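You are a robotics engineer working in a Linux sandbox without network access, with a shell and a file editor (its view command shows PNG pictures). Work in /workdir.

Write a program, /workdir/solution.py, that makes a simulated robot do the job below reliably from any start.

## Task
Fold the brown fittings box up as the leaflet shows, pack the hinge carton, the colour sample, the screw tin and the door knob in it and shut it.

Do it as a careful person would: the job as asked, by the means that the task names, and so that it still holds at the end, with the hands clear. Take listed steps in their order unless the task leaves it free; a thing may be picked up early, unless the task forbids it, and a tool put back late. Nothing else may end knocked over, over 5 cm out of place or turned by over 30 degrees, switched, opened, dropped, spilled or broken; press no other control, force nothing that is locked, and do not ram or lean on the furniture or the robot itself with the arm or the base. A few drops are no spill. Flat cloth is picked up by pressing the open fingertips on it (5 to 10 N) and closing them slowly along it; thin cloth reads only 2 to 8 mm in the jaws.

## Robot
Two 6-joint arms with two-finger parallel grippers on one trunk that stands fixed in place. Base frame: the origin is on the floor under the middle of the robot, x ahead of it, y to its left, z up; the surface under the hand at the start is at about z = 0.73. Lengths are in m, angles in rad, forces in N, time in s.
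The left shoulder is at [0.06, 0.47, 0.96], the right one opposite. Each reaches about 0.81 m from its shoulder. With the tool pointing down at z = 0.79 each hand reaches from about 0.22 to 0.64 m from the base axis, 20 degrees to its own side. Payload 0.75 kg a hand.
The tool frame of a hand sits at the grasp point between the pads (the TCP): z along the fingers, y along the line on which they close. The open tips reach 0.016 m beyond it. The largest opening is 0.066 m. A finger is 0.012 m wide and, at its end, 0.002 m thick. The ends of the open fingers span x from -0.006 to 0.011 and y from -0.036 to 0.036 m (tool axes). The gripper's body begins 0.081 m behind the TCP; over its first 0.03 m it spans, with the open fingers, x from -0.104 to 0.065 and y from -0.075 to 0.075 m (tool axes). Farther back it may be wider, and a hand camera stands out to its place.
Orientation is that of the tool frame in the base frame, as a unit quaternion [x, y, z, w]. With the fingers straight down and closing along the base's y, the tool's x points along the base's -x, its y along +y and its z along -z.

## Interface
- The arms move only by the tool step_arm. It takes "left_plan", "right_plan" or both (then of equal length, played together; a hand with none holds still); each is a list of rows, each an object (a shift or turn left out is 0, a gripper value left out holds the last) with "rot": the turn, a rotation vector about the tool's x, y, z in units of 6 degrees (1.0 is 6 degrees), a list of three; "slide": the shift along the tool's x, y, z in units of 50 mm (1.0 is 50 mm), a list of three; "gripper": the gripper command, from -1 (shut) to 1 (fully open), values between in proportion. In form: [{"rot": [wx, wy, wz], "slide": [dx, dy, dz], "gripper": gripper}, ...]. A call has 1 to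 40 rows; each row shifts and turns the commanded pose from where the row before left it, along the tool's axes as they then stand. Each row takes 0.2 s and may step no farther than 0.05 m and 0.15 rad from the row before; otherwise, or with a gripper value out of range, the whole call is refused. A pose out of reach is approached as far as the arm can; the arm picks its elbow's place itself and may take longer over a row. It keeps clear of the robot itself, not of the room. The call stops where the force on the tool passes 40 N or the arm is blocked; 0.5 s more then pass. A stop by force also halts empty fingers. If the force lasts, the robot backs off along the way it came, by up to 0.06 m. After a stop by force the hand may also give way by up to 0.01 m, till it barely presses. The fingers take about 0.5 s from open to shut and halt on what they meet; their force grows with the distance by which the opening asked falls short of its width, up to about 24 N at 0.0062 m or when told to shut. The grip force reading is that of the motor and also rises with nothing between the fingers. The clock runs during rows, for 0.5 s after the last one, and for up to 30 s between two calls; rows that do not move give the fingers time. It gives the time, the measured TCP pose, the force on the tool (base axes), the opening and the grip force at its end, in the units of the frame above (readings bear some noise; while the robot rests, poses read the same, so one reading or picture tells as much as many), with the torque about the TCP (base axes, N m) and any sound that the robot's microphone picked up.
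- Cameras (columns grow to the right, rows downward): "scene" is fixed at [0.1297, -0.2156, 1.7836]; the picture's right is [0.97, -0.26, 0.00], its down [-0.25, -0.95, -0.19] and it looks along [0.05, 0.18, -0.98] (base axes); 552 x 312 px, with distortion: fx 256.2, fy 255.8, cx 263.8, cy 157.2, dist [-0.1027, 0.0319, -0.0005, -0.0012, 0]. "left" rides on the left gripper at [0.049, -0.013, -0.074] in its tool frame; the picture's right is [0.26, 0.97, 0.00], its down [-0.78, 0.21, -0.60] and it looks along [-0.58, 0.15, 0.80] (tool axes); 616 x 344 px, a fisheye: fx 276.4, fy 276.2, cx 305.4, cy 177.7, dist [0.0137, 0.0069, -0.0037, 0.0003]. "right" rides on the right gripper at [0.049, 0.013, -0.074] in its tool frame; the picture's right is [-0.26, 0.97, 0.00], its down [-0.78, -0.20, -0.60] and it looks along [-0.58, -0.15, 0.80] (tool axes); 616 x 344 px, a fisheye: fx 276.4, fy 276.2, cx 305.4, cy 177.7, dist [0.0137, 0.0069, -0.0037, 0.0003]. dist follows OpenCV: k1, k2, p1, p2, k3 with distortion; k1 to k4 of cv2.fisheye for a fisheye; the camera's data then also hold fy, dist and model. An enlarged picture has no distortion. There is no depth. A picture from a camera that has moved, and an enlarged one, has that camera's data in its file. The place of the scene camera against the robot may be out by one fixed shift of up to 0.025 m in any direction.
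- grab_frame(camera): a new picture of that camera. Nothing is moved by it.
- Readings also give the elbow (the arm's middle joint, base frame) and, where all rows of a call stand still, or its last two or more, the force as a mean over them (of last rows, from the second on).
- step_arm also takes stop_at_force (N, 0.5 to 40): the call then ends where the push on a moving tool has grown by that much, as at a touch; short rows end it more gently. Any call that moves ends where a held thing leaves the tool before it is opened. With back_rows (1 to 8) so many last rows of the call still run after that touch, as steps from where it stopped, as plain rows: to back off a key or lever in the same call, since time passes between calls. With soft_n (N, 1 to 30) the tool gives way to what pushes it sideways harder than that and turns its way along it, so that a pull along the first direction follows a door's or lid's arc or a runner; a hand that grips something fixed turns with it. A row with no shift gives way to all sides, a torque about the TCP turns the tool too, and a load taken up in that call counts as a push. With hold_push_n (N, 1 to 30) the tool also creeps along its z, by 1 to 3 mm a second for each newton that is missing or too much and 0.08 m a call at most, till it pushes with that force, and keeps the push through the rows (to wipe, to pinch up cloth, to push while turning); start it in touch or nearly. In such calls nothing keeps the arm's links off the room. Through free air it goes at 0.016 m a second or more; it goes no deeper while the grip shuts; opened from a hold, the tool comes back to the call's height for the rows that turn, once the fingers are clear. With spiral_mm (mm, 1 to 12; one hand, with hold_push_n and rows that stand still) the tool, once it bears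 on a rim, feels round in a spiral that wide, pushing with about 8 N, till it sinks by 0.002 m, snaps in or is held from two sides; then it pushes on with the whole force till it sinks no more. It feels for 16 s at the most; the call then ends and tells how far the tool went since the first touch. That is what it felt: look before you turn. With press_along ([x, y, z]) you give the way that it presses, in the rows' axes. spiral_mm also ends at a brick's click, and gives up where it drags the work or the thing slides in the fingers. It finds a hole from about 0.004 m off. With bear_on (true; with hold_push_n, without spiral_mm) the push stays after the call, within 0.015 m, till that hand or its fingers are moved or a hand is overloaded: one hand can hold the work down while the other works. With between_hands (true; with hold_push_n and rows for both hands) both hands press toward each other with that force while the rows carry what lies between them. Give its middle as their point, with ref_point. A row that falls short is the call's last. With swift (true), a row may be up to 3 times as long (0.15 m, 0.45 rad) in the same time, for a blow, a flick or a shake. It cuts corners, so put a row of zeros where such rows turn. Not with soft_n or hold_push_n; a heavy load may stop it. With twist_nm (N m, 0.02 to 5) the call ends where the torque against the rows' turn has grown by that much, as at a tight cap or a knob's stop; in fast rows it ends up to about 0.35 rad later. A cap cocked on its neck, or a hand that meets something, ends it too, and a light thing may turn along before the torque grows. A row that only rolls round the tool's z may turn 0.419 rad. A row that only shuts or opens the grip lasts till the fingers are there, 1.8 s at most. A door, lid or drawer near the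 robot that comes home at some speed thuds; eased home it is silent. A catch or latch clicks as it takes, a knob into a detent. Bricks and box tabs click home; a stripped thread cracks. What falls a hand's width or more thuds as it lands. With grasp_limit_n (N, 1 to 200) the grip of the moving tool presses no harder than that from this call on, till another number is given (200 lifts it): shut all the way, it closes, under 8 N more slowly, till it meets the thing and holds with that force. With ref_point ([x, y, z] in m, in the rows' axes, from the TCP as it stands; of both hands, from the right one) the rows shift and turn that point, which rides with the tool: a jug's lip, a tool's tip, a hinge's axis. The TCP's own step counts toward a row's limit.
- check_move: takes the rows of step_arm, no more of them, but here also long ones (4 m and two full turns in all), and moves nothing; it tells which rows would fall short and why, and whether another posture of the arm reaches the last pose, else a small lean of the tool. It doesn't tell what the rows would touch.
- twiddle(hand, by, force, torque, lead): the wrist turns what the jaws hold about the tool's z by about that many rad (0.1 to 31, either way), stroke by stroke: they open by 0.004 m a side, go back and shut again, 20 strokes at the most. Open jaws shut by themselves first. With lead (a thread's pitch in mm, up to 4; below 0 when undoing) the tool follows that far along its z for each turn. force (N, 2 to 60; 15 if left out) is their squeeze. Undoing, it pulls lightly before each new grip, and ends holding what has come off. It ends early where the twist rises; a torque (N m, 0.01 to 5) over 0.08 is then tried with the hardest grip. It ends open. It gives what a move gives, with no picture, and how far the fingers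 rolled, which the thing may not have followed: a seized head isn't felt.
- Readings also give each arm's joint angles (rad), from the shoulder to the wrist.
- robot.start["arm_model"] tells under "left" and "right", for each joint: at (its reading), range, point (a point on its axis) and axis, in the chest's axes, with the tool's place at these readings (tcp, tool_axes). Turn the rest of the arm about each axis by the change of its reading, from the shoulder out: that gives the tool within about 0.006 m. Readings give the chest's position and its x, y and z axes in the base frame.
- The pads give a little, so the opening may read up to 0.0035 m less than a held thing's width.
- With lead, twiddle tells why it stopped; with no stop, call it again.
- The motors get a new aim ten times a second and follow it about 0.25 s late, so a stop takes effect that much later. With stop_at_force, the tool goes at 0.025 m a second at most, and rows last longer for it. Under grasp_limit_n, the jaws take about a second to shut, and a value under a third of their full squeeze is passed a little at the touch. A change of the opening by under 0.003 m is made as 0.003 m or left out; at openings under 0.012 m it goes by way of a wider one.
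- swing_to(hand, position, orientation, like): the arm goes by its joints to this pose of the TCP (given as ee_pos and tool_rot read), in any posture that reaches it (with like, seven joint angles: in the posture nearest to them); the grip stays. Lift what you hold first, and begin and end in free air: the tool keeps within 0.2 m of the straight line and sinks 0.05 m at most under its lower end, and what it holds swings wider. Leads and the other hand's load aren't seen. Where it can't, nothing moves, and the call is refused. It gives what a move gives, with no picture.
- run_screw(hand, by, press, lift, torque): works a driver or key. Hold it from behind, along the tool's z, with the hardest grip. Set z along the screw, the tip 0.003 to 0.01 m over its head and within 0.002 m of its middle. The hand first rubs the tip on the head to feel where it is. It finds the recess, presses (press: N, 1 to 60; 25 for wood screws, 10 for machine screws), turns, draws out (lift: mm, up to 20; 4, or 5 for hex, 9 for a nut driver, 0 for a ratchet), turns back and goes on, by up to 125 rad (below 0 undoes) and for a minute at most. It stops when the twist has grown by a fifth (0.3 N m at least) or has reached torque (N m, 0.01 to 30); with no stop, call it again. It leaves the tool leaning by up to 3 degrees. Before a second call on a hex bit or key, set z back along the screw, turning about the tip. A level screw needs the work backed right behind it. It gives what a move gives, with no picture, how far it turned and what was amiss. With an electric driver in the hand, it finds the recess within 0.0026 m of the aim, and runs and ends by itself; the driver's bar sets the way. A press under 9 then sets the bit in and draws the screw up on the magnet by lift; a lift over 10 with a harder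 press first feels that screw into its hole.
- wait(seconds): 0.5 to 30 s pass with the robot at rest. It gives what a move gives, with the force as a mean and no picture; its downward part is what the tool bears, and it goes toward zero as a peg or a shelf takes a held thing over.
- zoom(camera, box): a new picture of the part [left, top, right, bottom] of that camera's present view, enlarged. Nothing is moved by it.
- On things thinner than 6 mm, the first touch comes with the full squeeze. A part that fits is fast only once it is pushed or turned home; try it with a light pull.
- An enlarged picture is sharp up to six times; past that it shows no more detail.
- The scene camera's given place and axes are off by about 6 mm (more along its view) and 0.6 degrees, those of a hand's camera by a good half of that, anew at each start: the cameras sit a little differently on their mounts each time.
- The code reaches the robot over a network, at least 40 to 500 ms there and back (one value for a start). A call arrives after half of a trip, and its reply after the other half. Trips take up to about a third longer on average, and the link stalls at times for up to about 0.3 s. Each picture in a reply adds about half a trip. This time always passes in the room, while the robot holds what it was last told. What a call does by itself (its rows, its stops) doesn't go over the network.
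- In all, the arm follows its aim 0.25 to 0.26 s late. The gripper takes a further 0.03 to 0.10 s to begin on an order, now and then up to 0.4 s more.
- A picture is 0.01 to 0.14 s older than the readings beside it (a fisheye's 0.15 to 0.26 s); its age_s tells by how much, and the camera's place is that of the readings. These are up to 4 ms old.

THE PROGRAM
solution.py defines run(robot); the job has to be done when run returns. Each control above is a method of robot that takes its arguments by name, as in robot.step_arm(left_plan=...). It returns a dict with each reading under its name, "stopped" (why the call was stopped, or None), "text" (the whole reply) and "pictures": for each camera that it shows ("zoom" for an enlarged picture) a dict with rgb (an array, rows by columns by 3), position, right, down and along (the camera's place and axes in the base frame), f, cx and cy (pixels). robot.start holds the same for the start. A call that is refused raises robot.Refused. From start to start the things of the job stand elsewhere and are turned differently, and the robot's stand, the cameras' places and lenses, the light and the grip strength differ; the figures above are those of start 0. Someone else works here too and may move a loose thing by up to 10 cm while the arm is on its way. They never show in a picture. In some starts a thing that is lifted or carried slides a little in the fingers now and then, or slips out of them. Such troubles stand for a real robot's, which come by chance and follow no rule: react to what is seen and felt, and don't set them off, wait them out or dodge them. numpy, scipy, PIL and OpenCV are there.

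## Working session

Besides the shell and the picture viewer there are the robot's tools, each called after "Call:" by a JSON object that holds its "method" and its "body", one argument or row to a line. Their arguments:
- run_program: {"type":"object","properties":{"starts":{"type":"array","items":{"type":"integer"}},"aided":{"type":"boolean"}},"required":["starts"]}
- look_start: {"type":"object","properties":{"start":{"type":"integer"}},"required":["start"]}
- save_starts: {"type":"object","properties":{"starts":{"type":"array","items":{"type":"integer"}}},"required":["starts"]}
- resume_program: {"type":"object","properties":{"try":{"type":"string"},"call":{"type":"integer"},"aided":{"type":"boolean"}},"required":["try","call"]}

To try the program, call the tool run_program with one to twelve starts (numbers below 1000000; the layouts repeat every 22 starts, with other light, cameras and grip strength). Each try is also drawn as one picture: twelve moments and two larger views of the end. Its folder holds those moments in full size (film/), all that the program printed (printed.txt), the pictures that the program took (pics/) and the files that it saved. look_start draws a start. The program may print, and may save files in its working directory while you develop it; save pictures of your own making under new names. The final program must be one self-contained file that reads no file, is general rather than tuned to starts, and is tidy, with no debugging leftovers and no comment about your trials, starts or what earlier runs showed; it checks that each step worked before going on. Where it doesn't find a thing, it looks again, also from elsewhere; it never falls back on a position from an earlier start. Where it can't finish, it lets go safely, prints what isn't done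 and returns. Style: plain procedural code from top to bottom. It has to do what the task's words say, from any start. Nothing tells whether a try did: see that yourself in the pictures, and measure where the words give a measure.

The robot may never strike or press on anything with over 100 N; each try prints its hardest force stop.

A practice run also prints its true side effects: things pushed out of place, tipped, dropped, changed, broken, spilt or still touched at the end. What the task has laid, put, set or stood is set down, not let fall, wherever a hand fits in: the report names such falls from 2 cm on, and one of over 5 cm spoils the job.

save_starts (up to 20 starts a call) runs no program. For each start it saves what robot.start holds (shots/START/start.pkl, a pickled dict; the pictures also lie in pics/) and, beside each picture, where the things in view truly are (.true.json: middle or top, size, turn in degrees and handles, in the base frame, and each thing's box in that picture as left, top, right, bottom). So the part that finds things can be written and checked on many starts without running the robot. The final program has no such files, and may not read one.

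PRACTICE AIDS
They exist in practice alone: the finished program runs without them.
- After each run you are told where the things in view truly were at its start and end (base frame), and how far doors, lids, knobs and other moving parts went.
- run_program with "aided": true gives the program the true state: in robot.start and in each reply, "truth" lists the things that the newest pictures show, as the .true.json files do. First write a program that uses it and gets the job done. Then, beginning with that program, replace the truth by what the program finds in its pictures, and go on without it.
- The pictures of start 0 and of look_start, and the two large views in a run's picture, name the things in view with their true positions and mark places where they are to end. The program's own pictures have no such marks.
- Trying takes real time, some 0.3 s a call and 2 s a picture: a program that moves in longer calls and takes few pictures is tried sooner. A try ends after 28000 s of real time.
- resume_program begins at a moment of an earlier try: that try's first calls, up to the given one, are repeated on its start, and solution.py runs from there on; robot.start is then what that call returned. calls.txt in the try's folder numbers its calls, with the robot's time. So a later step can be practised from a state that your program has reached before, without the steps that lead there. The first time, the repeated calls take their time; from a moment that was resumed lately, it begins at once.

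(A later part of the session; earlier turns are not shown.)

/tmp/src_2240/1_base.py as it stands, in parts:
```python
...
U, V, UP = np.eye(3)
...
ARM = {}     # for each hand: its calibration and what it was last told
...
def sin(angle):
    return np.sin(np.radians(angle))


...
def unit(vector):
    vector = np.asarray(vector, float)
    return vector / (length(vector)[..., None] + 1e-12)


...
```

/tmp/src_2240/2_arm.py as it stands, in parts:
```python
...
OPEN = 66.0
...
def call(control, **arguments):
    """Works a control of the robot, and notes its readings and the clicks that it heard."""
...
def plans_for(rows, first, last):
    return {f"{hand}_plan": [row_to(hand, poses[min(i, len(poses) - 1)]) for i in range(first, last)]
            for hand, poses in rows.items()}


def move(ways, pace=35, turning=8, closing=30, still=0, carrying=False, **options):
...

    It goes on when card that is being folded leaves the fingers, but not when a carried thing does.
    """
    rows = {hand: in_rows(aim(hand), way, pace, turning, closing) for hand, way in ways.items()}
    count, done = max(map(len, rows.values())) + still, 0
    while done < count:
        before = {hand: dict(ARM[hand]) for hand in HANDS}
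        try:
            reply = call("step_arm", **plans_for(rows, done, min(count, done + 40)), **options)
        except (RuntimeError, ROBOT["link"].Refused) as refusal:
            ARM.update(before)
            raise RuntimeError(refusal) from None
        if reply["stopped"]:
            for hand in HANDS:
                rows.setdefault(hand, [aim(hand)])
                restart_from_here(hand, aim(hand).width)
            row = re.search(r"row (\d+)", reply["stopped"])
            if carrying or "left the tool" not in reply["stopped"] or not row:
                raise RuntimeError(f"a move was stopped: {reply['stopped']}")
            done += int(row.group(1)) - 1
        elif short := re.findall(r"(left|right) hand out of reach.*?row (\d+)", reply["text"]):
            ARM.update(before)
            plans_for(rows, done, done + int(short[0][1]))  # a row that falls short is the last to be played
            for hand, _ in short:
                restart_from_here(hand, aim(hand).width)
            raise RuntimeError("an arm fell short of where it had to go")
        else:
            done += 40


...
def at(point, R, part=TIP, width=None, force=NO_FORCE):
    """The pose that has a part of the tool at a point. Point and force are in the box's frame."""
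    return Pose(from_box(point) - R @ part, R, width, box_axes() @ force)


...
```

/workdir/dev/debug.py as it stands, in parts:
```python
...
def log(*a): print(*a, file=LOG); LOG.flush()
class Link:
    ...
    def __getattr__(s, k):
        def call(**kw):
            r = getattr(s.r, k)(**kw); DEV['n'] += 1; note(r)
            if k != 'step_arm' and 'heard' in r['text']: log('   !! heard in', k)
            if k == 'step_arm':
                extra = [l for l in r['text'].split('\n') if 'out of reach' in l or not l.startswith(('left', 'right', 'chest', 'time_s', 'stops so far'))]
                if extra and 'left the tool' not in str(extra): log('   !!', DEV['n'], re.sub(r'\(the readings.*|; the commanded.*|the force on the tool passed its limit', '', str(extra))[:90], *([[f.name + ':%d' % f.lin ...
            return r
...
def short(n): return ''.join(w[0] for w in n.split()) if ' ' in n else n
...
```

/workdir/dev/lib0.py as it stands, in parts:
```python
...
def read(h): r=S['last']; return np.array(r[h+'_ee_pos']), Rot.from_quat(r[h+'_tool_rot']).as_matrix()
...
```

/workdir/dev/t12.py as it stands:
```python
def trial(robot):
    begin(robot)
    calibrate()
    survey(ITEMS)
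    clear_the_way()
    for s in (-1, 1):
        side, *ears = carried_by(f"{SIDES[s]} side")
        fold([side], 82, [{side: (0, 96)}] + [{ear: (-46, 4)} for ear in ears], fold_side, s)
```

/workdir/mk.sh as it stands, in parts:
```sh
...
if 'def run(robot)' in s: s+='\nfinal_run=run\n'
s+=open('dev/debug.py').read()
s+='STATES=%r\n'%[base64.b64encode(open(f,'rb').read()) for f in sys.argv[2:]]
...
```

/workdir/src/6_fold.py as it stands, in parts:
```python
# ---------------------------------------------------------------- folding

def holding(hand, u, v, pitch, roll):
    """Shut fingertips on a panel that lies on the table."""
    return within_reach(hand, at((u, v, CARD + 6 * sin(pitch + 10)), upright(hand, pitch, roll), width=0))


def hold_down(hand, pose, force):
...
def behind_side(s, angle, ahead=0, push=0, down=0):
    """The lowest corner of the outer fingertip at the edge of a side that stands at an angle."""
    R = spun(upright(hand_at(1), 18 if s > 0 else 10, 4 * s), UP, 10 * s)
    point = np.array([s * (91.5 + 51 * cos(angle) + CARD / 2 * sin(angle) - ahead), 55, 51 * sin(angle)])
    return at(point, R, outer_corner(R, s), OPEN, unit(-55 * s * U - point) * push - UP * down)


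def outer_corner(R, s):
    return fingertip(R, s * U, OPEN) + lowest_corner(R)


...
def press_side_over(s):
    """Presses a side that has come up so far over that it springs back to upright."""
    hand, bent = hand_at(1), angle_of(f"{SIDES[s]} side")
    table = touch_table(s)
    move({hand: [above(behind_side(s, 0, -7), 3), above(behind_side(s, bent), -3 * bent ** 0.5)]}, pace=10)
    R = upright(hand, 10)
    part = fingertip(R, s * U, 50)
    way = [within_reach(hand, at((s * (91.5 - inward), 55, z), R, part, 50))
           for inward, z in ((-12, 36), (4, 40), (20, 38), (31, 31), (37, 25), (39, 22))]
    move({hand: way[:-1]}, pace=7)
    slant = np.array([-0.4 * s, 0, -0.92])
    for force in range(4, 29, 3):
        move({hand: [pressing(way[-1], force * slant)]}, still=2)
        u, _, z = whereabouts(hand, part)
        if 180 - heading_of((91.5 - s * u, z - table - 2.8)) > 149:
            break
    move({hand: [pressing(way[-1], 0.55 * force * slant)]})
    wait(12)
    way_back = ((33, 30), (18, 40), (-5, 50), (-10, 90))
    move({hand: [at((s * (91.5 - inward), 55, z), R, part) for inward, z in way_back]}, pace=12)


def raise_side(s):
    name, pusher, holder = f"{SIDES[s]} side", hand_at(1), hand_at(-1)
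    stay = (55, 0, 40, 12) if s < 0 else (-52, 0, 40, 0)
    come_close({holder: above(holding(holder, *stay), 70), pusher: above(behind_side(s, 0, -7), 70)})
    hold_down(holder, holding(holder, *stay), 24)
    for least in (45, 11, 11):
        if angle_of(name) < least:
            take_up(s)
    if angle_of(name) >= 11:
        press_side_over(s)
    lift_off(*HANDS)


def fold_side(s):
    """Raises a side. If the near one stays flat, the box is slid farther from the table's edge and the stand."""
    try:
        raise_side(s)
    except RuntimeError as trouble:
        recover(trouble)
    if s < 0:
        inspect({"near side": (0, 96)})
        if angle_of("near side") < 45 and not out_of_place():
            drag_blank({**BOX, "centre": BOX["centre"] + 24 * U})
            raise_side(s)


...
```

Call:
{"method": "resume_program", "body": {
  "try": "101_start41",
  "call": 107,
  "aided": true
}}

```text
start 41: the program ran to its end; ended at 251 s after 14 calls; force stops 0; side effects: none; picture: runs/103_start41/film.png
truly, at the start (base frame, m): brown fittings box middle [0.435, 0.098, 0.731], turned -175.0 degrees; hinge carton middle [0.612, -0.325, 0.741], turned 136.0 degrees; brown fittings box inside top [0.436, 0.097, 0.733], turned -175.0 degrees; colour sample middle [0.377, -0.427, 0.739], turned -26.0 degrees; screw tin middle [0.292, 0.348, 0.74], turned -79.0 degrees; door knob middle [0.602, 0.325, 0.741], turned 171.0 degrees; brown fittings box right lid wing middle [0.35, -0.133, 0.731], turned to 0.0 degrees (shut 90.0, open 0.0); brown fittings box right back ear middle [0.329, -0.024, 0.731], turned to 0.0 degrees (shut 90.0, open 0.0); brown fittings box lid middle [0.456, -0.12, 0.731], turned to 0.0 degrees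 (shut 90.0, open 0.0); brown fittings box back wall middle [0.446, -0.014, 0.731], turned to -0.0 degrees (shut 90.0, open 0.0); brown fittings box lid flap middle [0.466, -0.222, 0.731], turned to 0.0 degrees (shut 90.0, open 0.0); brown fittings box right side middle [0.319, 0.087, 0.731], turned to 0.0 degrees (shut 90.0, open 0.0); brown fittings box right front ear middle [0.308, 0.199, 0.731], turned to -0.0 degrees (shut 90.0, open 0.0); brown fittings box wall top middle [0.422, 0.239, 0.731], turned to -0.0 degrees (shut 90.0, open 0.0); brown fittings box front wall middle [0.425, 0.21, 0.731], turned to -0.0 degrees (shut 90.0, open 0.0); brown fittings box inner wall middle [0.419, 0.267, 0.731], turned to -0.0 degrees (shut 90.0, open 0.0)
truly, at the end (base frame, m): brown fittings box middle [0.395, 0.045, 0.732], turned -179.0 degrees; hinge carton middle [0.612, -0.325, 0.741], turned 136.0 degrees; brown fittings box inside top [0.395, 0.043, 0.733], turned -179.0 degrees; colour sample middle [0.377, -0.427, 0.739], turned -26.0 degrees; screw tin middle [0.544, 0.355, 0.74], turned -117.0 degrees; door knob middle [0.602, 0.325, 0.741], turned 171.0 degrees; brown fittings box left side middle [0.512, 0.046, 0.732], turned to 0.0 degrees (shut 90.0, open 0.0); brown fittings box right side middle [0.278, 0.043, 0.732], turned to 0.3 degrees (shut 90.0, open 0.0); brown fittings box right front ear middle [0.277, 0.156, 0.732], turned to 0.0 degrees (shut 90.0, open 0.0); brown fittings box left back ear middle [0.514, -0.065, 0.732], turned to 0.0 degrees (shut 90.0, open 0.0); brown fittings box left front ear middle [0.511, 0.159, 0.732], turned to 0.0 degrees (shut 90.0, open 0.0); brown fittings box back wall middle [0.397, -0.068, 0.732],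 turned to 0.0 degrees (shut 90.0, open 0.0); brown fittings box front wall middle [0.394, 0.157, 0.732], turned to 0.0 degrees (shut 90.0, open 0.0); brown fittings box wall top middle [0.393, 0.186, 0.732], turned to -0.0 degrees (shut 90.0, open 0.0); brown fittings box right back ear middle [0.28, -0.069, 0.732], turned to 0.0 degrees (shut 90.0, open 0.0); brown fittings box inner wall middle [0.393, 0.214, 0.732], turned to -0.0 degrees (shut 90.0, open 0.0)
truly, parts that move: brown fittings box right lid wing turns from 90 (shut) to 0 (open) degrees: 0 at the start, 0 to 0.1 on the way, 0.1 at the end; brown fittings box right back ear turns from 90 (shut) to 0 (open) degrees: 0 at the start, 0 to 0 on the way, 0 at the end; brown fittings box lid turns from 90 (shut) to 0 (open) degrees: 0 at the start, 0 to 0 on the way, -0 at the end; brown fittings box back wall turns from 90 (shut) to 0 (open) degrees: -0 at the start, -0 to -0 on the way, 0 at the end; brown fittings box lid flap turns from 90 (shut) to 0 (open) degrees: 0 at the start, 0 to 0 on the way, 0 at the end; brown fittings box right side turns from 90 (shut) to 0 (open) degrees: 0 at the start, 0 to 0.3 on the way, 0.3 at the end; brown fittings box right front ear turns from 90 (shut) to 0 (open) degrees: -0 at the start, -0 to -0 on the way, 0 at the end; brown fittings box wall top turns from 90 (shut) to 0 (open) degrees: -0 at the start, -0 to -0 on the way, -0 at the end
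```

```bash
cd /workdir && cp /tmp/clean_100.py solution.py; cat $(ls -d runs/103*)/log.txt | cut -c1-700; tail -16 $(ls -d runs/103*)/calls.txt
```

```text
state 107
ok 3 {'stopped': None, 'text': 'every row is in reach', 'every row is in reach': '', 'truth': [{'name': 'brown fittings box', 'centre': [0.395, 0.045, 0.732], 'size': [0.183, 0.173, 0.003], 'yaw': -179.0, 'tilt': 0, 'foot_top_z': [0.73, 0.733]}, {'name': 'hinge carton', 'centre': [0.612, -0.325, 0.741], 'size': [0.082, 0.046, 0.023], 'yaw': 136.0, 'tilt': 0, 'foot_top_z': [0.73, 0.753]}, {'name': 'brown fittings box inside', 'top': [0.395, 0.043, 0.733], 'size': [0.156, 0.136], 'yaw': -179.0}, {'name': 'colour sample', 'centre': [0.377, -0.427, 0.739], 'size': [0.066, 0.044, 0.018], 'yaw': -26.0, 'tilt': 0, 'foot_top_z': [0.73, 0.748]}, {'name': 'screw tin', 'centre': [0.544, 0.355, 0.74], '
press 5 5 {'stopped': None, 'text': 'every row is in reach', 'every row is in reach': '', 'truth': [{'name': 'brown fittings box', 'centre': [0.395, 0.045, 0.732], 'size': [0.183, 0.173, 0.003], 'yaw': -179.0, 'tilt': 0, 'foot_top_z': [0.73, 0.733]}, {'name': 'hinge carton', 'centre': [0.612, -0.325, 0.741], 'size': [0.082, 0.046, 0.023], 'yaw': 136.0, 'tilt': 0, 'foot_top_z': [0.73, 0.753]}, {'name': 'brown fittings box inside', 'top': [0.395, 0.043, 0.733], 'size': [0.156, 0.136], 'yaw': -179.0}, {'name': 'colour sample', 'centre': [0.377, -0.427, 0.739], 'size': [0.066, 0.044, 0.018], 'yaw': -26.0, 'tilt': 0, 'foot_top_z': [0.73, 0.748]}, {'name': 'screw tin', 'centre': [0.544, 0.355, 0.7
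press 10 6 {'stopped': None, 'text': 'every row is in reach', 'every row is in reach': '', 'truth': [{'name': 'brown fittings box', 'centre': [0.395, 0.045, 0.732], 'size': [0.183, 0.173, 0.003], 'yaw': -179.0, 'tilt': 0, 'foot_top_z': [0.73, 0.733]}, {'name': 'hinge carton', 'centre': [0.612, -0.325, 0.741], 'size': [0.082, 0.046, 0.023], 'yaw': 136.0, 'tilt': 0, 'foot_top_z': [0.73, 0.753]}, {'name': 'brown fittings box inside', 'top': [0.395, 0.043, 0.733], 'size': [0.156, 0.136], 'yaw': -179.0}, {'name': 'colour sample', 'centre': [0.377, -0.427, 0.739], 'size': [0.066, 0.044, 0.018], 'yaw': -26.0, 'tilt': 0, 'foot_top_z': [0.73, 0.748]}, {'name': 'screw tin', 'centre': [0.544, 0.355, 0.
press 15 7 {'stopped': None, 'text': 'every row is in reach', 'every row is in reach': '', 'truth': [{'name': 'brown fittings box', 'centre': [0.395, 0.045, 0.732], 'size': [0.183, 0.173, 0.003], 'yaw': -179.0, 'tilt': 0, 'foot_top_z': [0.73, 0.733]}, {'name': 'hinge carton', 'centre': [0.612, -0.325, 0.741], 'size': [0.082, 0.046, 0.023], 'yaw': 136.0, 'tilt': 0, 'foot_top_z': [0.73, 0.753]}, {'name': 'brown fittings box inside', 'top': [0.395, 0.043, 0.733], 'size': [0.156, 0.136], 'yaw': -179.0}, {'name': 'colour sample', 'centre': [0.377, -0.427, 0.739], 'size': [0.066, 0.044, 0.018], 'yaw': -26.0, 'tilt': 0, 'foot_top_z': [0.73, 0.748]}, {'name': 'screw tin', 'centre': [0.544, 0.355, 0.
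press 20 8 {'stopped': None, 'text': 'right hand would fall short: row 8 (row 8: joint 2 at its end (1 is at the shoulder); short by 0.014 m and 0.035 rad; no clear posture reaches the last pose from here; it does with the tool turned by [-0.017, -0.192, -0.175] rad about the base axes)', 'right hand would fall short': 'row 8 (row 8: joint 2 at its end (1 is at the shoulder); short by 0.014 m and 0.035 rad; no clear posture reaches the last pose from here; it does with the tool turned by [-0.017, -0.192, -0.175] rad about the base axes)', 'truth': [{'name': 'brown fittings box', 'centre': [0.395, 0.045, 0.732], 'size': [0.183, 0.173, 0.003], 'yaw': -179.0, 'tilt': 0, 'foot_top_z': [0.73, 0.7
press 25 9 {'stopped': None, 'text': 'right hand would fall short: row 8 (row 8: joint 2 at its end (1 is at the shoulder); short by 0.014 m and 0.035 rad; no clear posture reaches the last pose from here; it does with the tool turned by [-0.017, -0.209, -0.157] rad about the base axes)', 'right hand would fall short': 'row 8 (row 8: joint 2 at its end (1 is at the shoulder); short by 0.014 m and 0.035 rad; no clear posture reaches the last pose from here; it does with the tool turned by [-0.017, -0.209, -0.157] rad about the base axes)', 'truth': [{'name': 'brown fittings box', 'centre': [0.395, 0.045, 0.732], 'size': [0.183, 0.173, 0.003], 'yaw': -179.0, 'tilt': 0, 'foot_top_z': [0.73, 0.7
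press 30 9 {'stopped': None, 'text': 'right hand would fall short: row 7, 8, 9 (row 7: joint 2 at its end (1 is at the shoulder); short by 0.009 m and 0.017 rad; no clear posture reaches the last pose from here; it does with the tool turned by [-0.017, -0.209, -0.157] rad about the base axes)', 'right hand would fall short': 'row 7, 8, 9 (row 7: joint 2 at its end (1 is at the shoulder); short by 0.009 m and 0.017 rad; no clear posture reaches the last pose from here; it does with the tool turned by [-0.017, -0.209, -0.157] rad about the base axes)', 'truth': [{'name': 'brown fittings box', 'centre': [0.395, 0.045, 0.732], 'size': [0.183, 0.173, 0.003], 'yaw': -179.0, 'tilt': 0, 'foot_top_z'
stand 0 7 {'stopped': None, 'text': "left hand would fall short: row 5, 6, 7 (row 5: the arm would meet the robot's body; short by 0.004 m and 0.0 rad; no clear posture reaches the last pose from here; it does with the tool turned by [0.052, 0.262, -0.035] rad about the base axes)", 'left hand would fall short': "row 5, 6, 7 (row 5: the arm would meet the robot's body; short by 0.004 m and 0.0 rad; no clear posture reaches the last pose from here; it does with the tool turned by [0.052, 0.262, -0.035] rad about the base axes)", 'truth': [{'name': 'brown fittings box', 'centre': [0.395, 0.045, 0.732], 'size': [0.183, 0.173, 0.003], 'yaw': -179.0, 'tilt': 0, 'foot_top_z': [0.73, 0.733]}, {'nam
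stand 5 8 {'stopped': None, 'text': "left hand would fall short: row 6, 7, 8 (row 6: the arm would meet the robot's body; short by 0.008 m and 0.0 rad; no clear posture reaches the last pose from here; it does with the tool turned by [0.052, 0.262, -0.035] rad about the base axes)", 'left hand would fall short': "row 6, 7, 8 (row 6: the arm would meet the robot's body; short by 0.008 m and 0.0 rad; no clear posture reaches the last pose from here; it does with the tool turned by [0.052, 0.262, -0.035] rad about the base axes)", 'truth': [{'name': 'brown fittings box', 'centre': [0.395, 0.045, 0.732], 'size': [0.183, 0.173, 0.003], 'yaw': -179.0, 'tilt': 0, 'foot_top_z': [0.73, 0.733]}, {'nam
stand 10 8 {'stopped': None, 'text': "left hand would fall short: row 6, 7, 8 (row 6: the arm would meet the robot's body; short by 0.008 m and 0.0 rad; no clear posture reaches the last pose from here; it does with the tool turned by [0.052, 0.262, -0.035] rad about the base axes)", 'left hand would fall short': "row 6, 7, 8 (row 6: the arm would meet the robot's body; short by 0.008 m and 0.0 rad; no clear posture reaches the last pose from here; it does with the tool turned by [0.052, 0.262, -0.035] rad about the base axes)", 'truth': [{'name': 'brown fittings box', 'centre': [0.395, 0.045, 0.732], 'size': [0.183, 0.173, 0.003], 'yaw': -179.0, 'tilt': 0, 'foot_top_z': [0.73, 0.733]}, {'na
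stand 20 8 {'stopped': None, 'text': "left hand would fall short: row 5, 6, 7, 8 (row 5: the arm would meet the robot's body; short by 0.008 m and 0.0 rad; no clear posture reaches the last pose from here; it does with the tool turned by [0.105, 0.506, -0.07] rad about the base axes)", 'left hand would fall short': "row 5, 6, 7, 8 (row 5: the arm would meet the robot's body; short by 0.008 m and 0.0 rad; no clear posture reaches the last pose from here; it does with the tool turned by [0.105, 0.506, -0.07] rad about the base axes)", 'truth': [{'name': 'brown fittings box', 'centre': [0.395, 0.045, 0.732], 'size': [0.183, 0.173, 0.003], 'yaw': -179.0, 'tilt': 0, 'foot_top_z': [0.73, 0.733]}, 
END t250 calls 110 cpu 0
106 234.3 s grab_frame
107 235.1 s grab_frame
108 235.8 s check_move
109 240.1 s step_arm
110 240.6 s check_move
111 241.2 s check_move
112 241.8 s check_move
113 242.2 s check_move
114 242.7 s check_move
115 243.1 s check_move
116 246.7 s step_arm
117 247.2 s check_move
118 247.8 s check_move
119 248.3 s check_move
120 248.9 s check_move
121 250.4 s wait
```

```bash
cd /workdir && python3 - <<'P'
p='src/2_arm.py'; s=open(p).read()
old='''            reply = call("step_arm", **plans_for(rows, done, min(count, done + 40)), **options)
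'''
new='''            plans = plans_for(rows, done, min(count, done + 40))
            if "fall short" in call("check_move", **plans)["text"]:
                raise RuntimeError("an arm cannot get to where it has to go")
            reply = call("step_arm", **plans, **options)
'''
assert old in s; s=s.replace(old,new)
old=s[s.index('        elif short := re.findall('):s.index('            raise RuntimeError("an arm fell short')]
new='''        elif short := re.search(r"out of reach.*?row (\\d+)", reply["text"]):
            ARM.update(before)
            plans_for(rows, done, done + int(short.group(1)))  # a row that falls short is the last to be played
'''
s=s.replace(old,new); open(p,'w').write(s)

p='src/6_fold.py'; s=open(p).read()
def rep(a,b):
    global s
    assert s.count(a)==1,a
    s=s.replace(a,b)
rep('''# ---------------------------------------------------------------- folding

''','''# ---------------------------------------------------------------- folding

PUSHED_AT = {1: 55, -1: 25}  # the v at which each side is pushed up
HELD_AT = {1: (-52, 0), -1: (55, -30)}  # the u and v at which the base is held meanwhile


''')
rep('''CARD / 2 * sin(angle) - ahead), 55, 51 * sin(angle)])
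    return at(point, R, outer_corner(R, s), OPEN, unit(-55 * s * U - point) * push - UP * down)''',
'''CARD / 2 * sin(angle) - ahead), PUSHED_AT[s], 51 * sin(angle)])
    return at(point, R, outer_corner(R, s), OPEN, unit((*HELD_AT[s], 0) - point) * push - UP * down)''')
rep('at((s * (91.5 - inward), 55, z), R, part, 50))','at((s * (91.5 - inward), PUSHED_AT[s], z), R, part, 50))')
rep('at((s * (91.5 - inward), 55, z), R, part) for','at((s * (91.5 - inward), PUSHED_AT[s], z), R, part) for')
rep('stay = (55, 0, 40, 12) if s < 0 else (-52, 0, 40, 0)','stay = *HELD_AT[s], 40, 12 if s < 0 else 0')
rep('BOX["centre"] + 24 * U','BOX["centre"] + 16 * U')
open(p,'w').write(s)

p='dev/debug.py'; s=open(p).read()
rep("            if k != 'step_arm' and 'heard' in r['text']", "            if k == 'check_move' and 'every row' not in r['text']: log('   !! check', DEV['n'], r['text'][:130], [f.name + ':%d' % f.lineno for f in traceback.extract_stack()[:-1] if f.name not in ('move', 'g', 'call')][-2:])\n            if k != 'step_arm' and 'heard' in r['text']")
open(p,'w').write(s)
P
sed -n '/^def move/,/^def settle/p' src/2_arm.py; ./mk.sh dev/t12.py
```

```text
def move(ways, pace=35, turning=8, closing=30, still=0, carrying=False, **options):
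    """Takes each hand through its poses, by at most so many millimetres and degrees a row.

    It goes on when card that is being folded leaves the fingers, but not when a carried thing does.
    """
    rows = {hand: in_rows(aim(hand), way, pace, turning, closing) for hand, way in ways.items()}
    count, done = max(map(len, rows.values())) + still, 0
    while done < count:
        before = {hand: dict(ARM[hand]) for hand in HANDS}
        try:
            plans = plans_for(rows, done, min(count, done + 40))
            if "fall short" in call("check_move", **plans)["text"]:
                raise RuntimeError("an arm cannot get to where it has to go")
            reply = call("step_arm", **plans, **options)
        except (RuntimeError, ROBOT["link"].Refused) as refusal:
            ARM.update(before)
            raise RuntimeError(refusal) from None
        if reply["stopped"]:
            for hand in HANDS:
                rows.setdefault(hand, [aim(hand)])
                restart_from_here(hand, aim(hand).width)
            row = re.search(r"row (\d+)", reply["stopped"])
            if carrying or "left the tool" not in reply["stopped"] or not row:
                raise RuntimeError(f"a move was stopped: {reply['stopped']}")
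            done += int(row.group(1)) - 1
        elif short := re.search(r"out of reach.*?row (\d+)", reply["text"]):
            ARM.update(before)
            plans_for(rows, done, done + int(short.group(1)))  # a row that falls short is the last to be played
            raise RuntimeError("an arm fell short of where it had to go")
        else:
            done += 40


def settle(hand):
```

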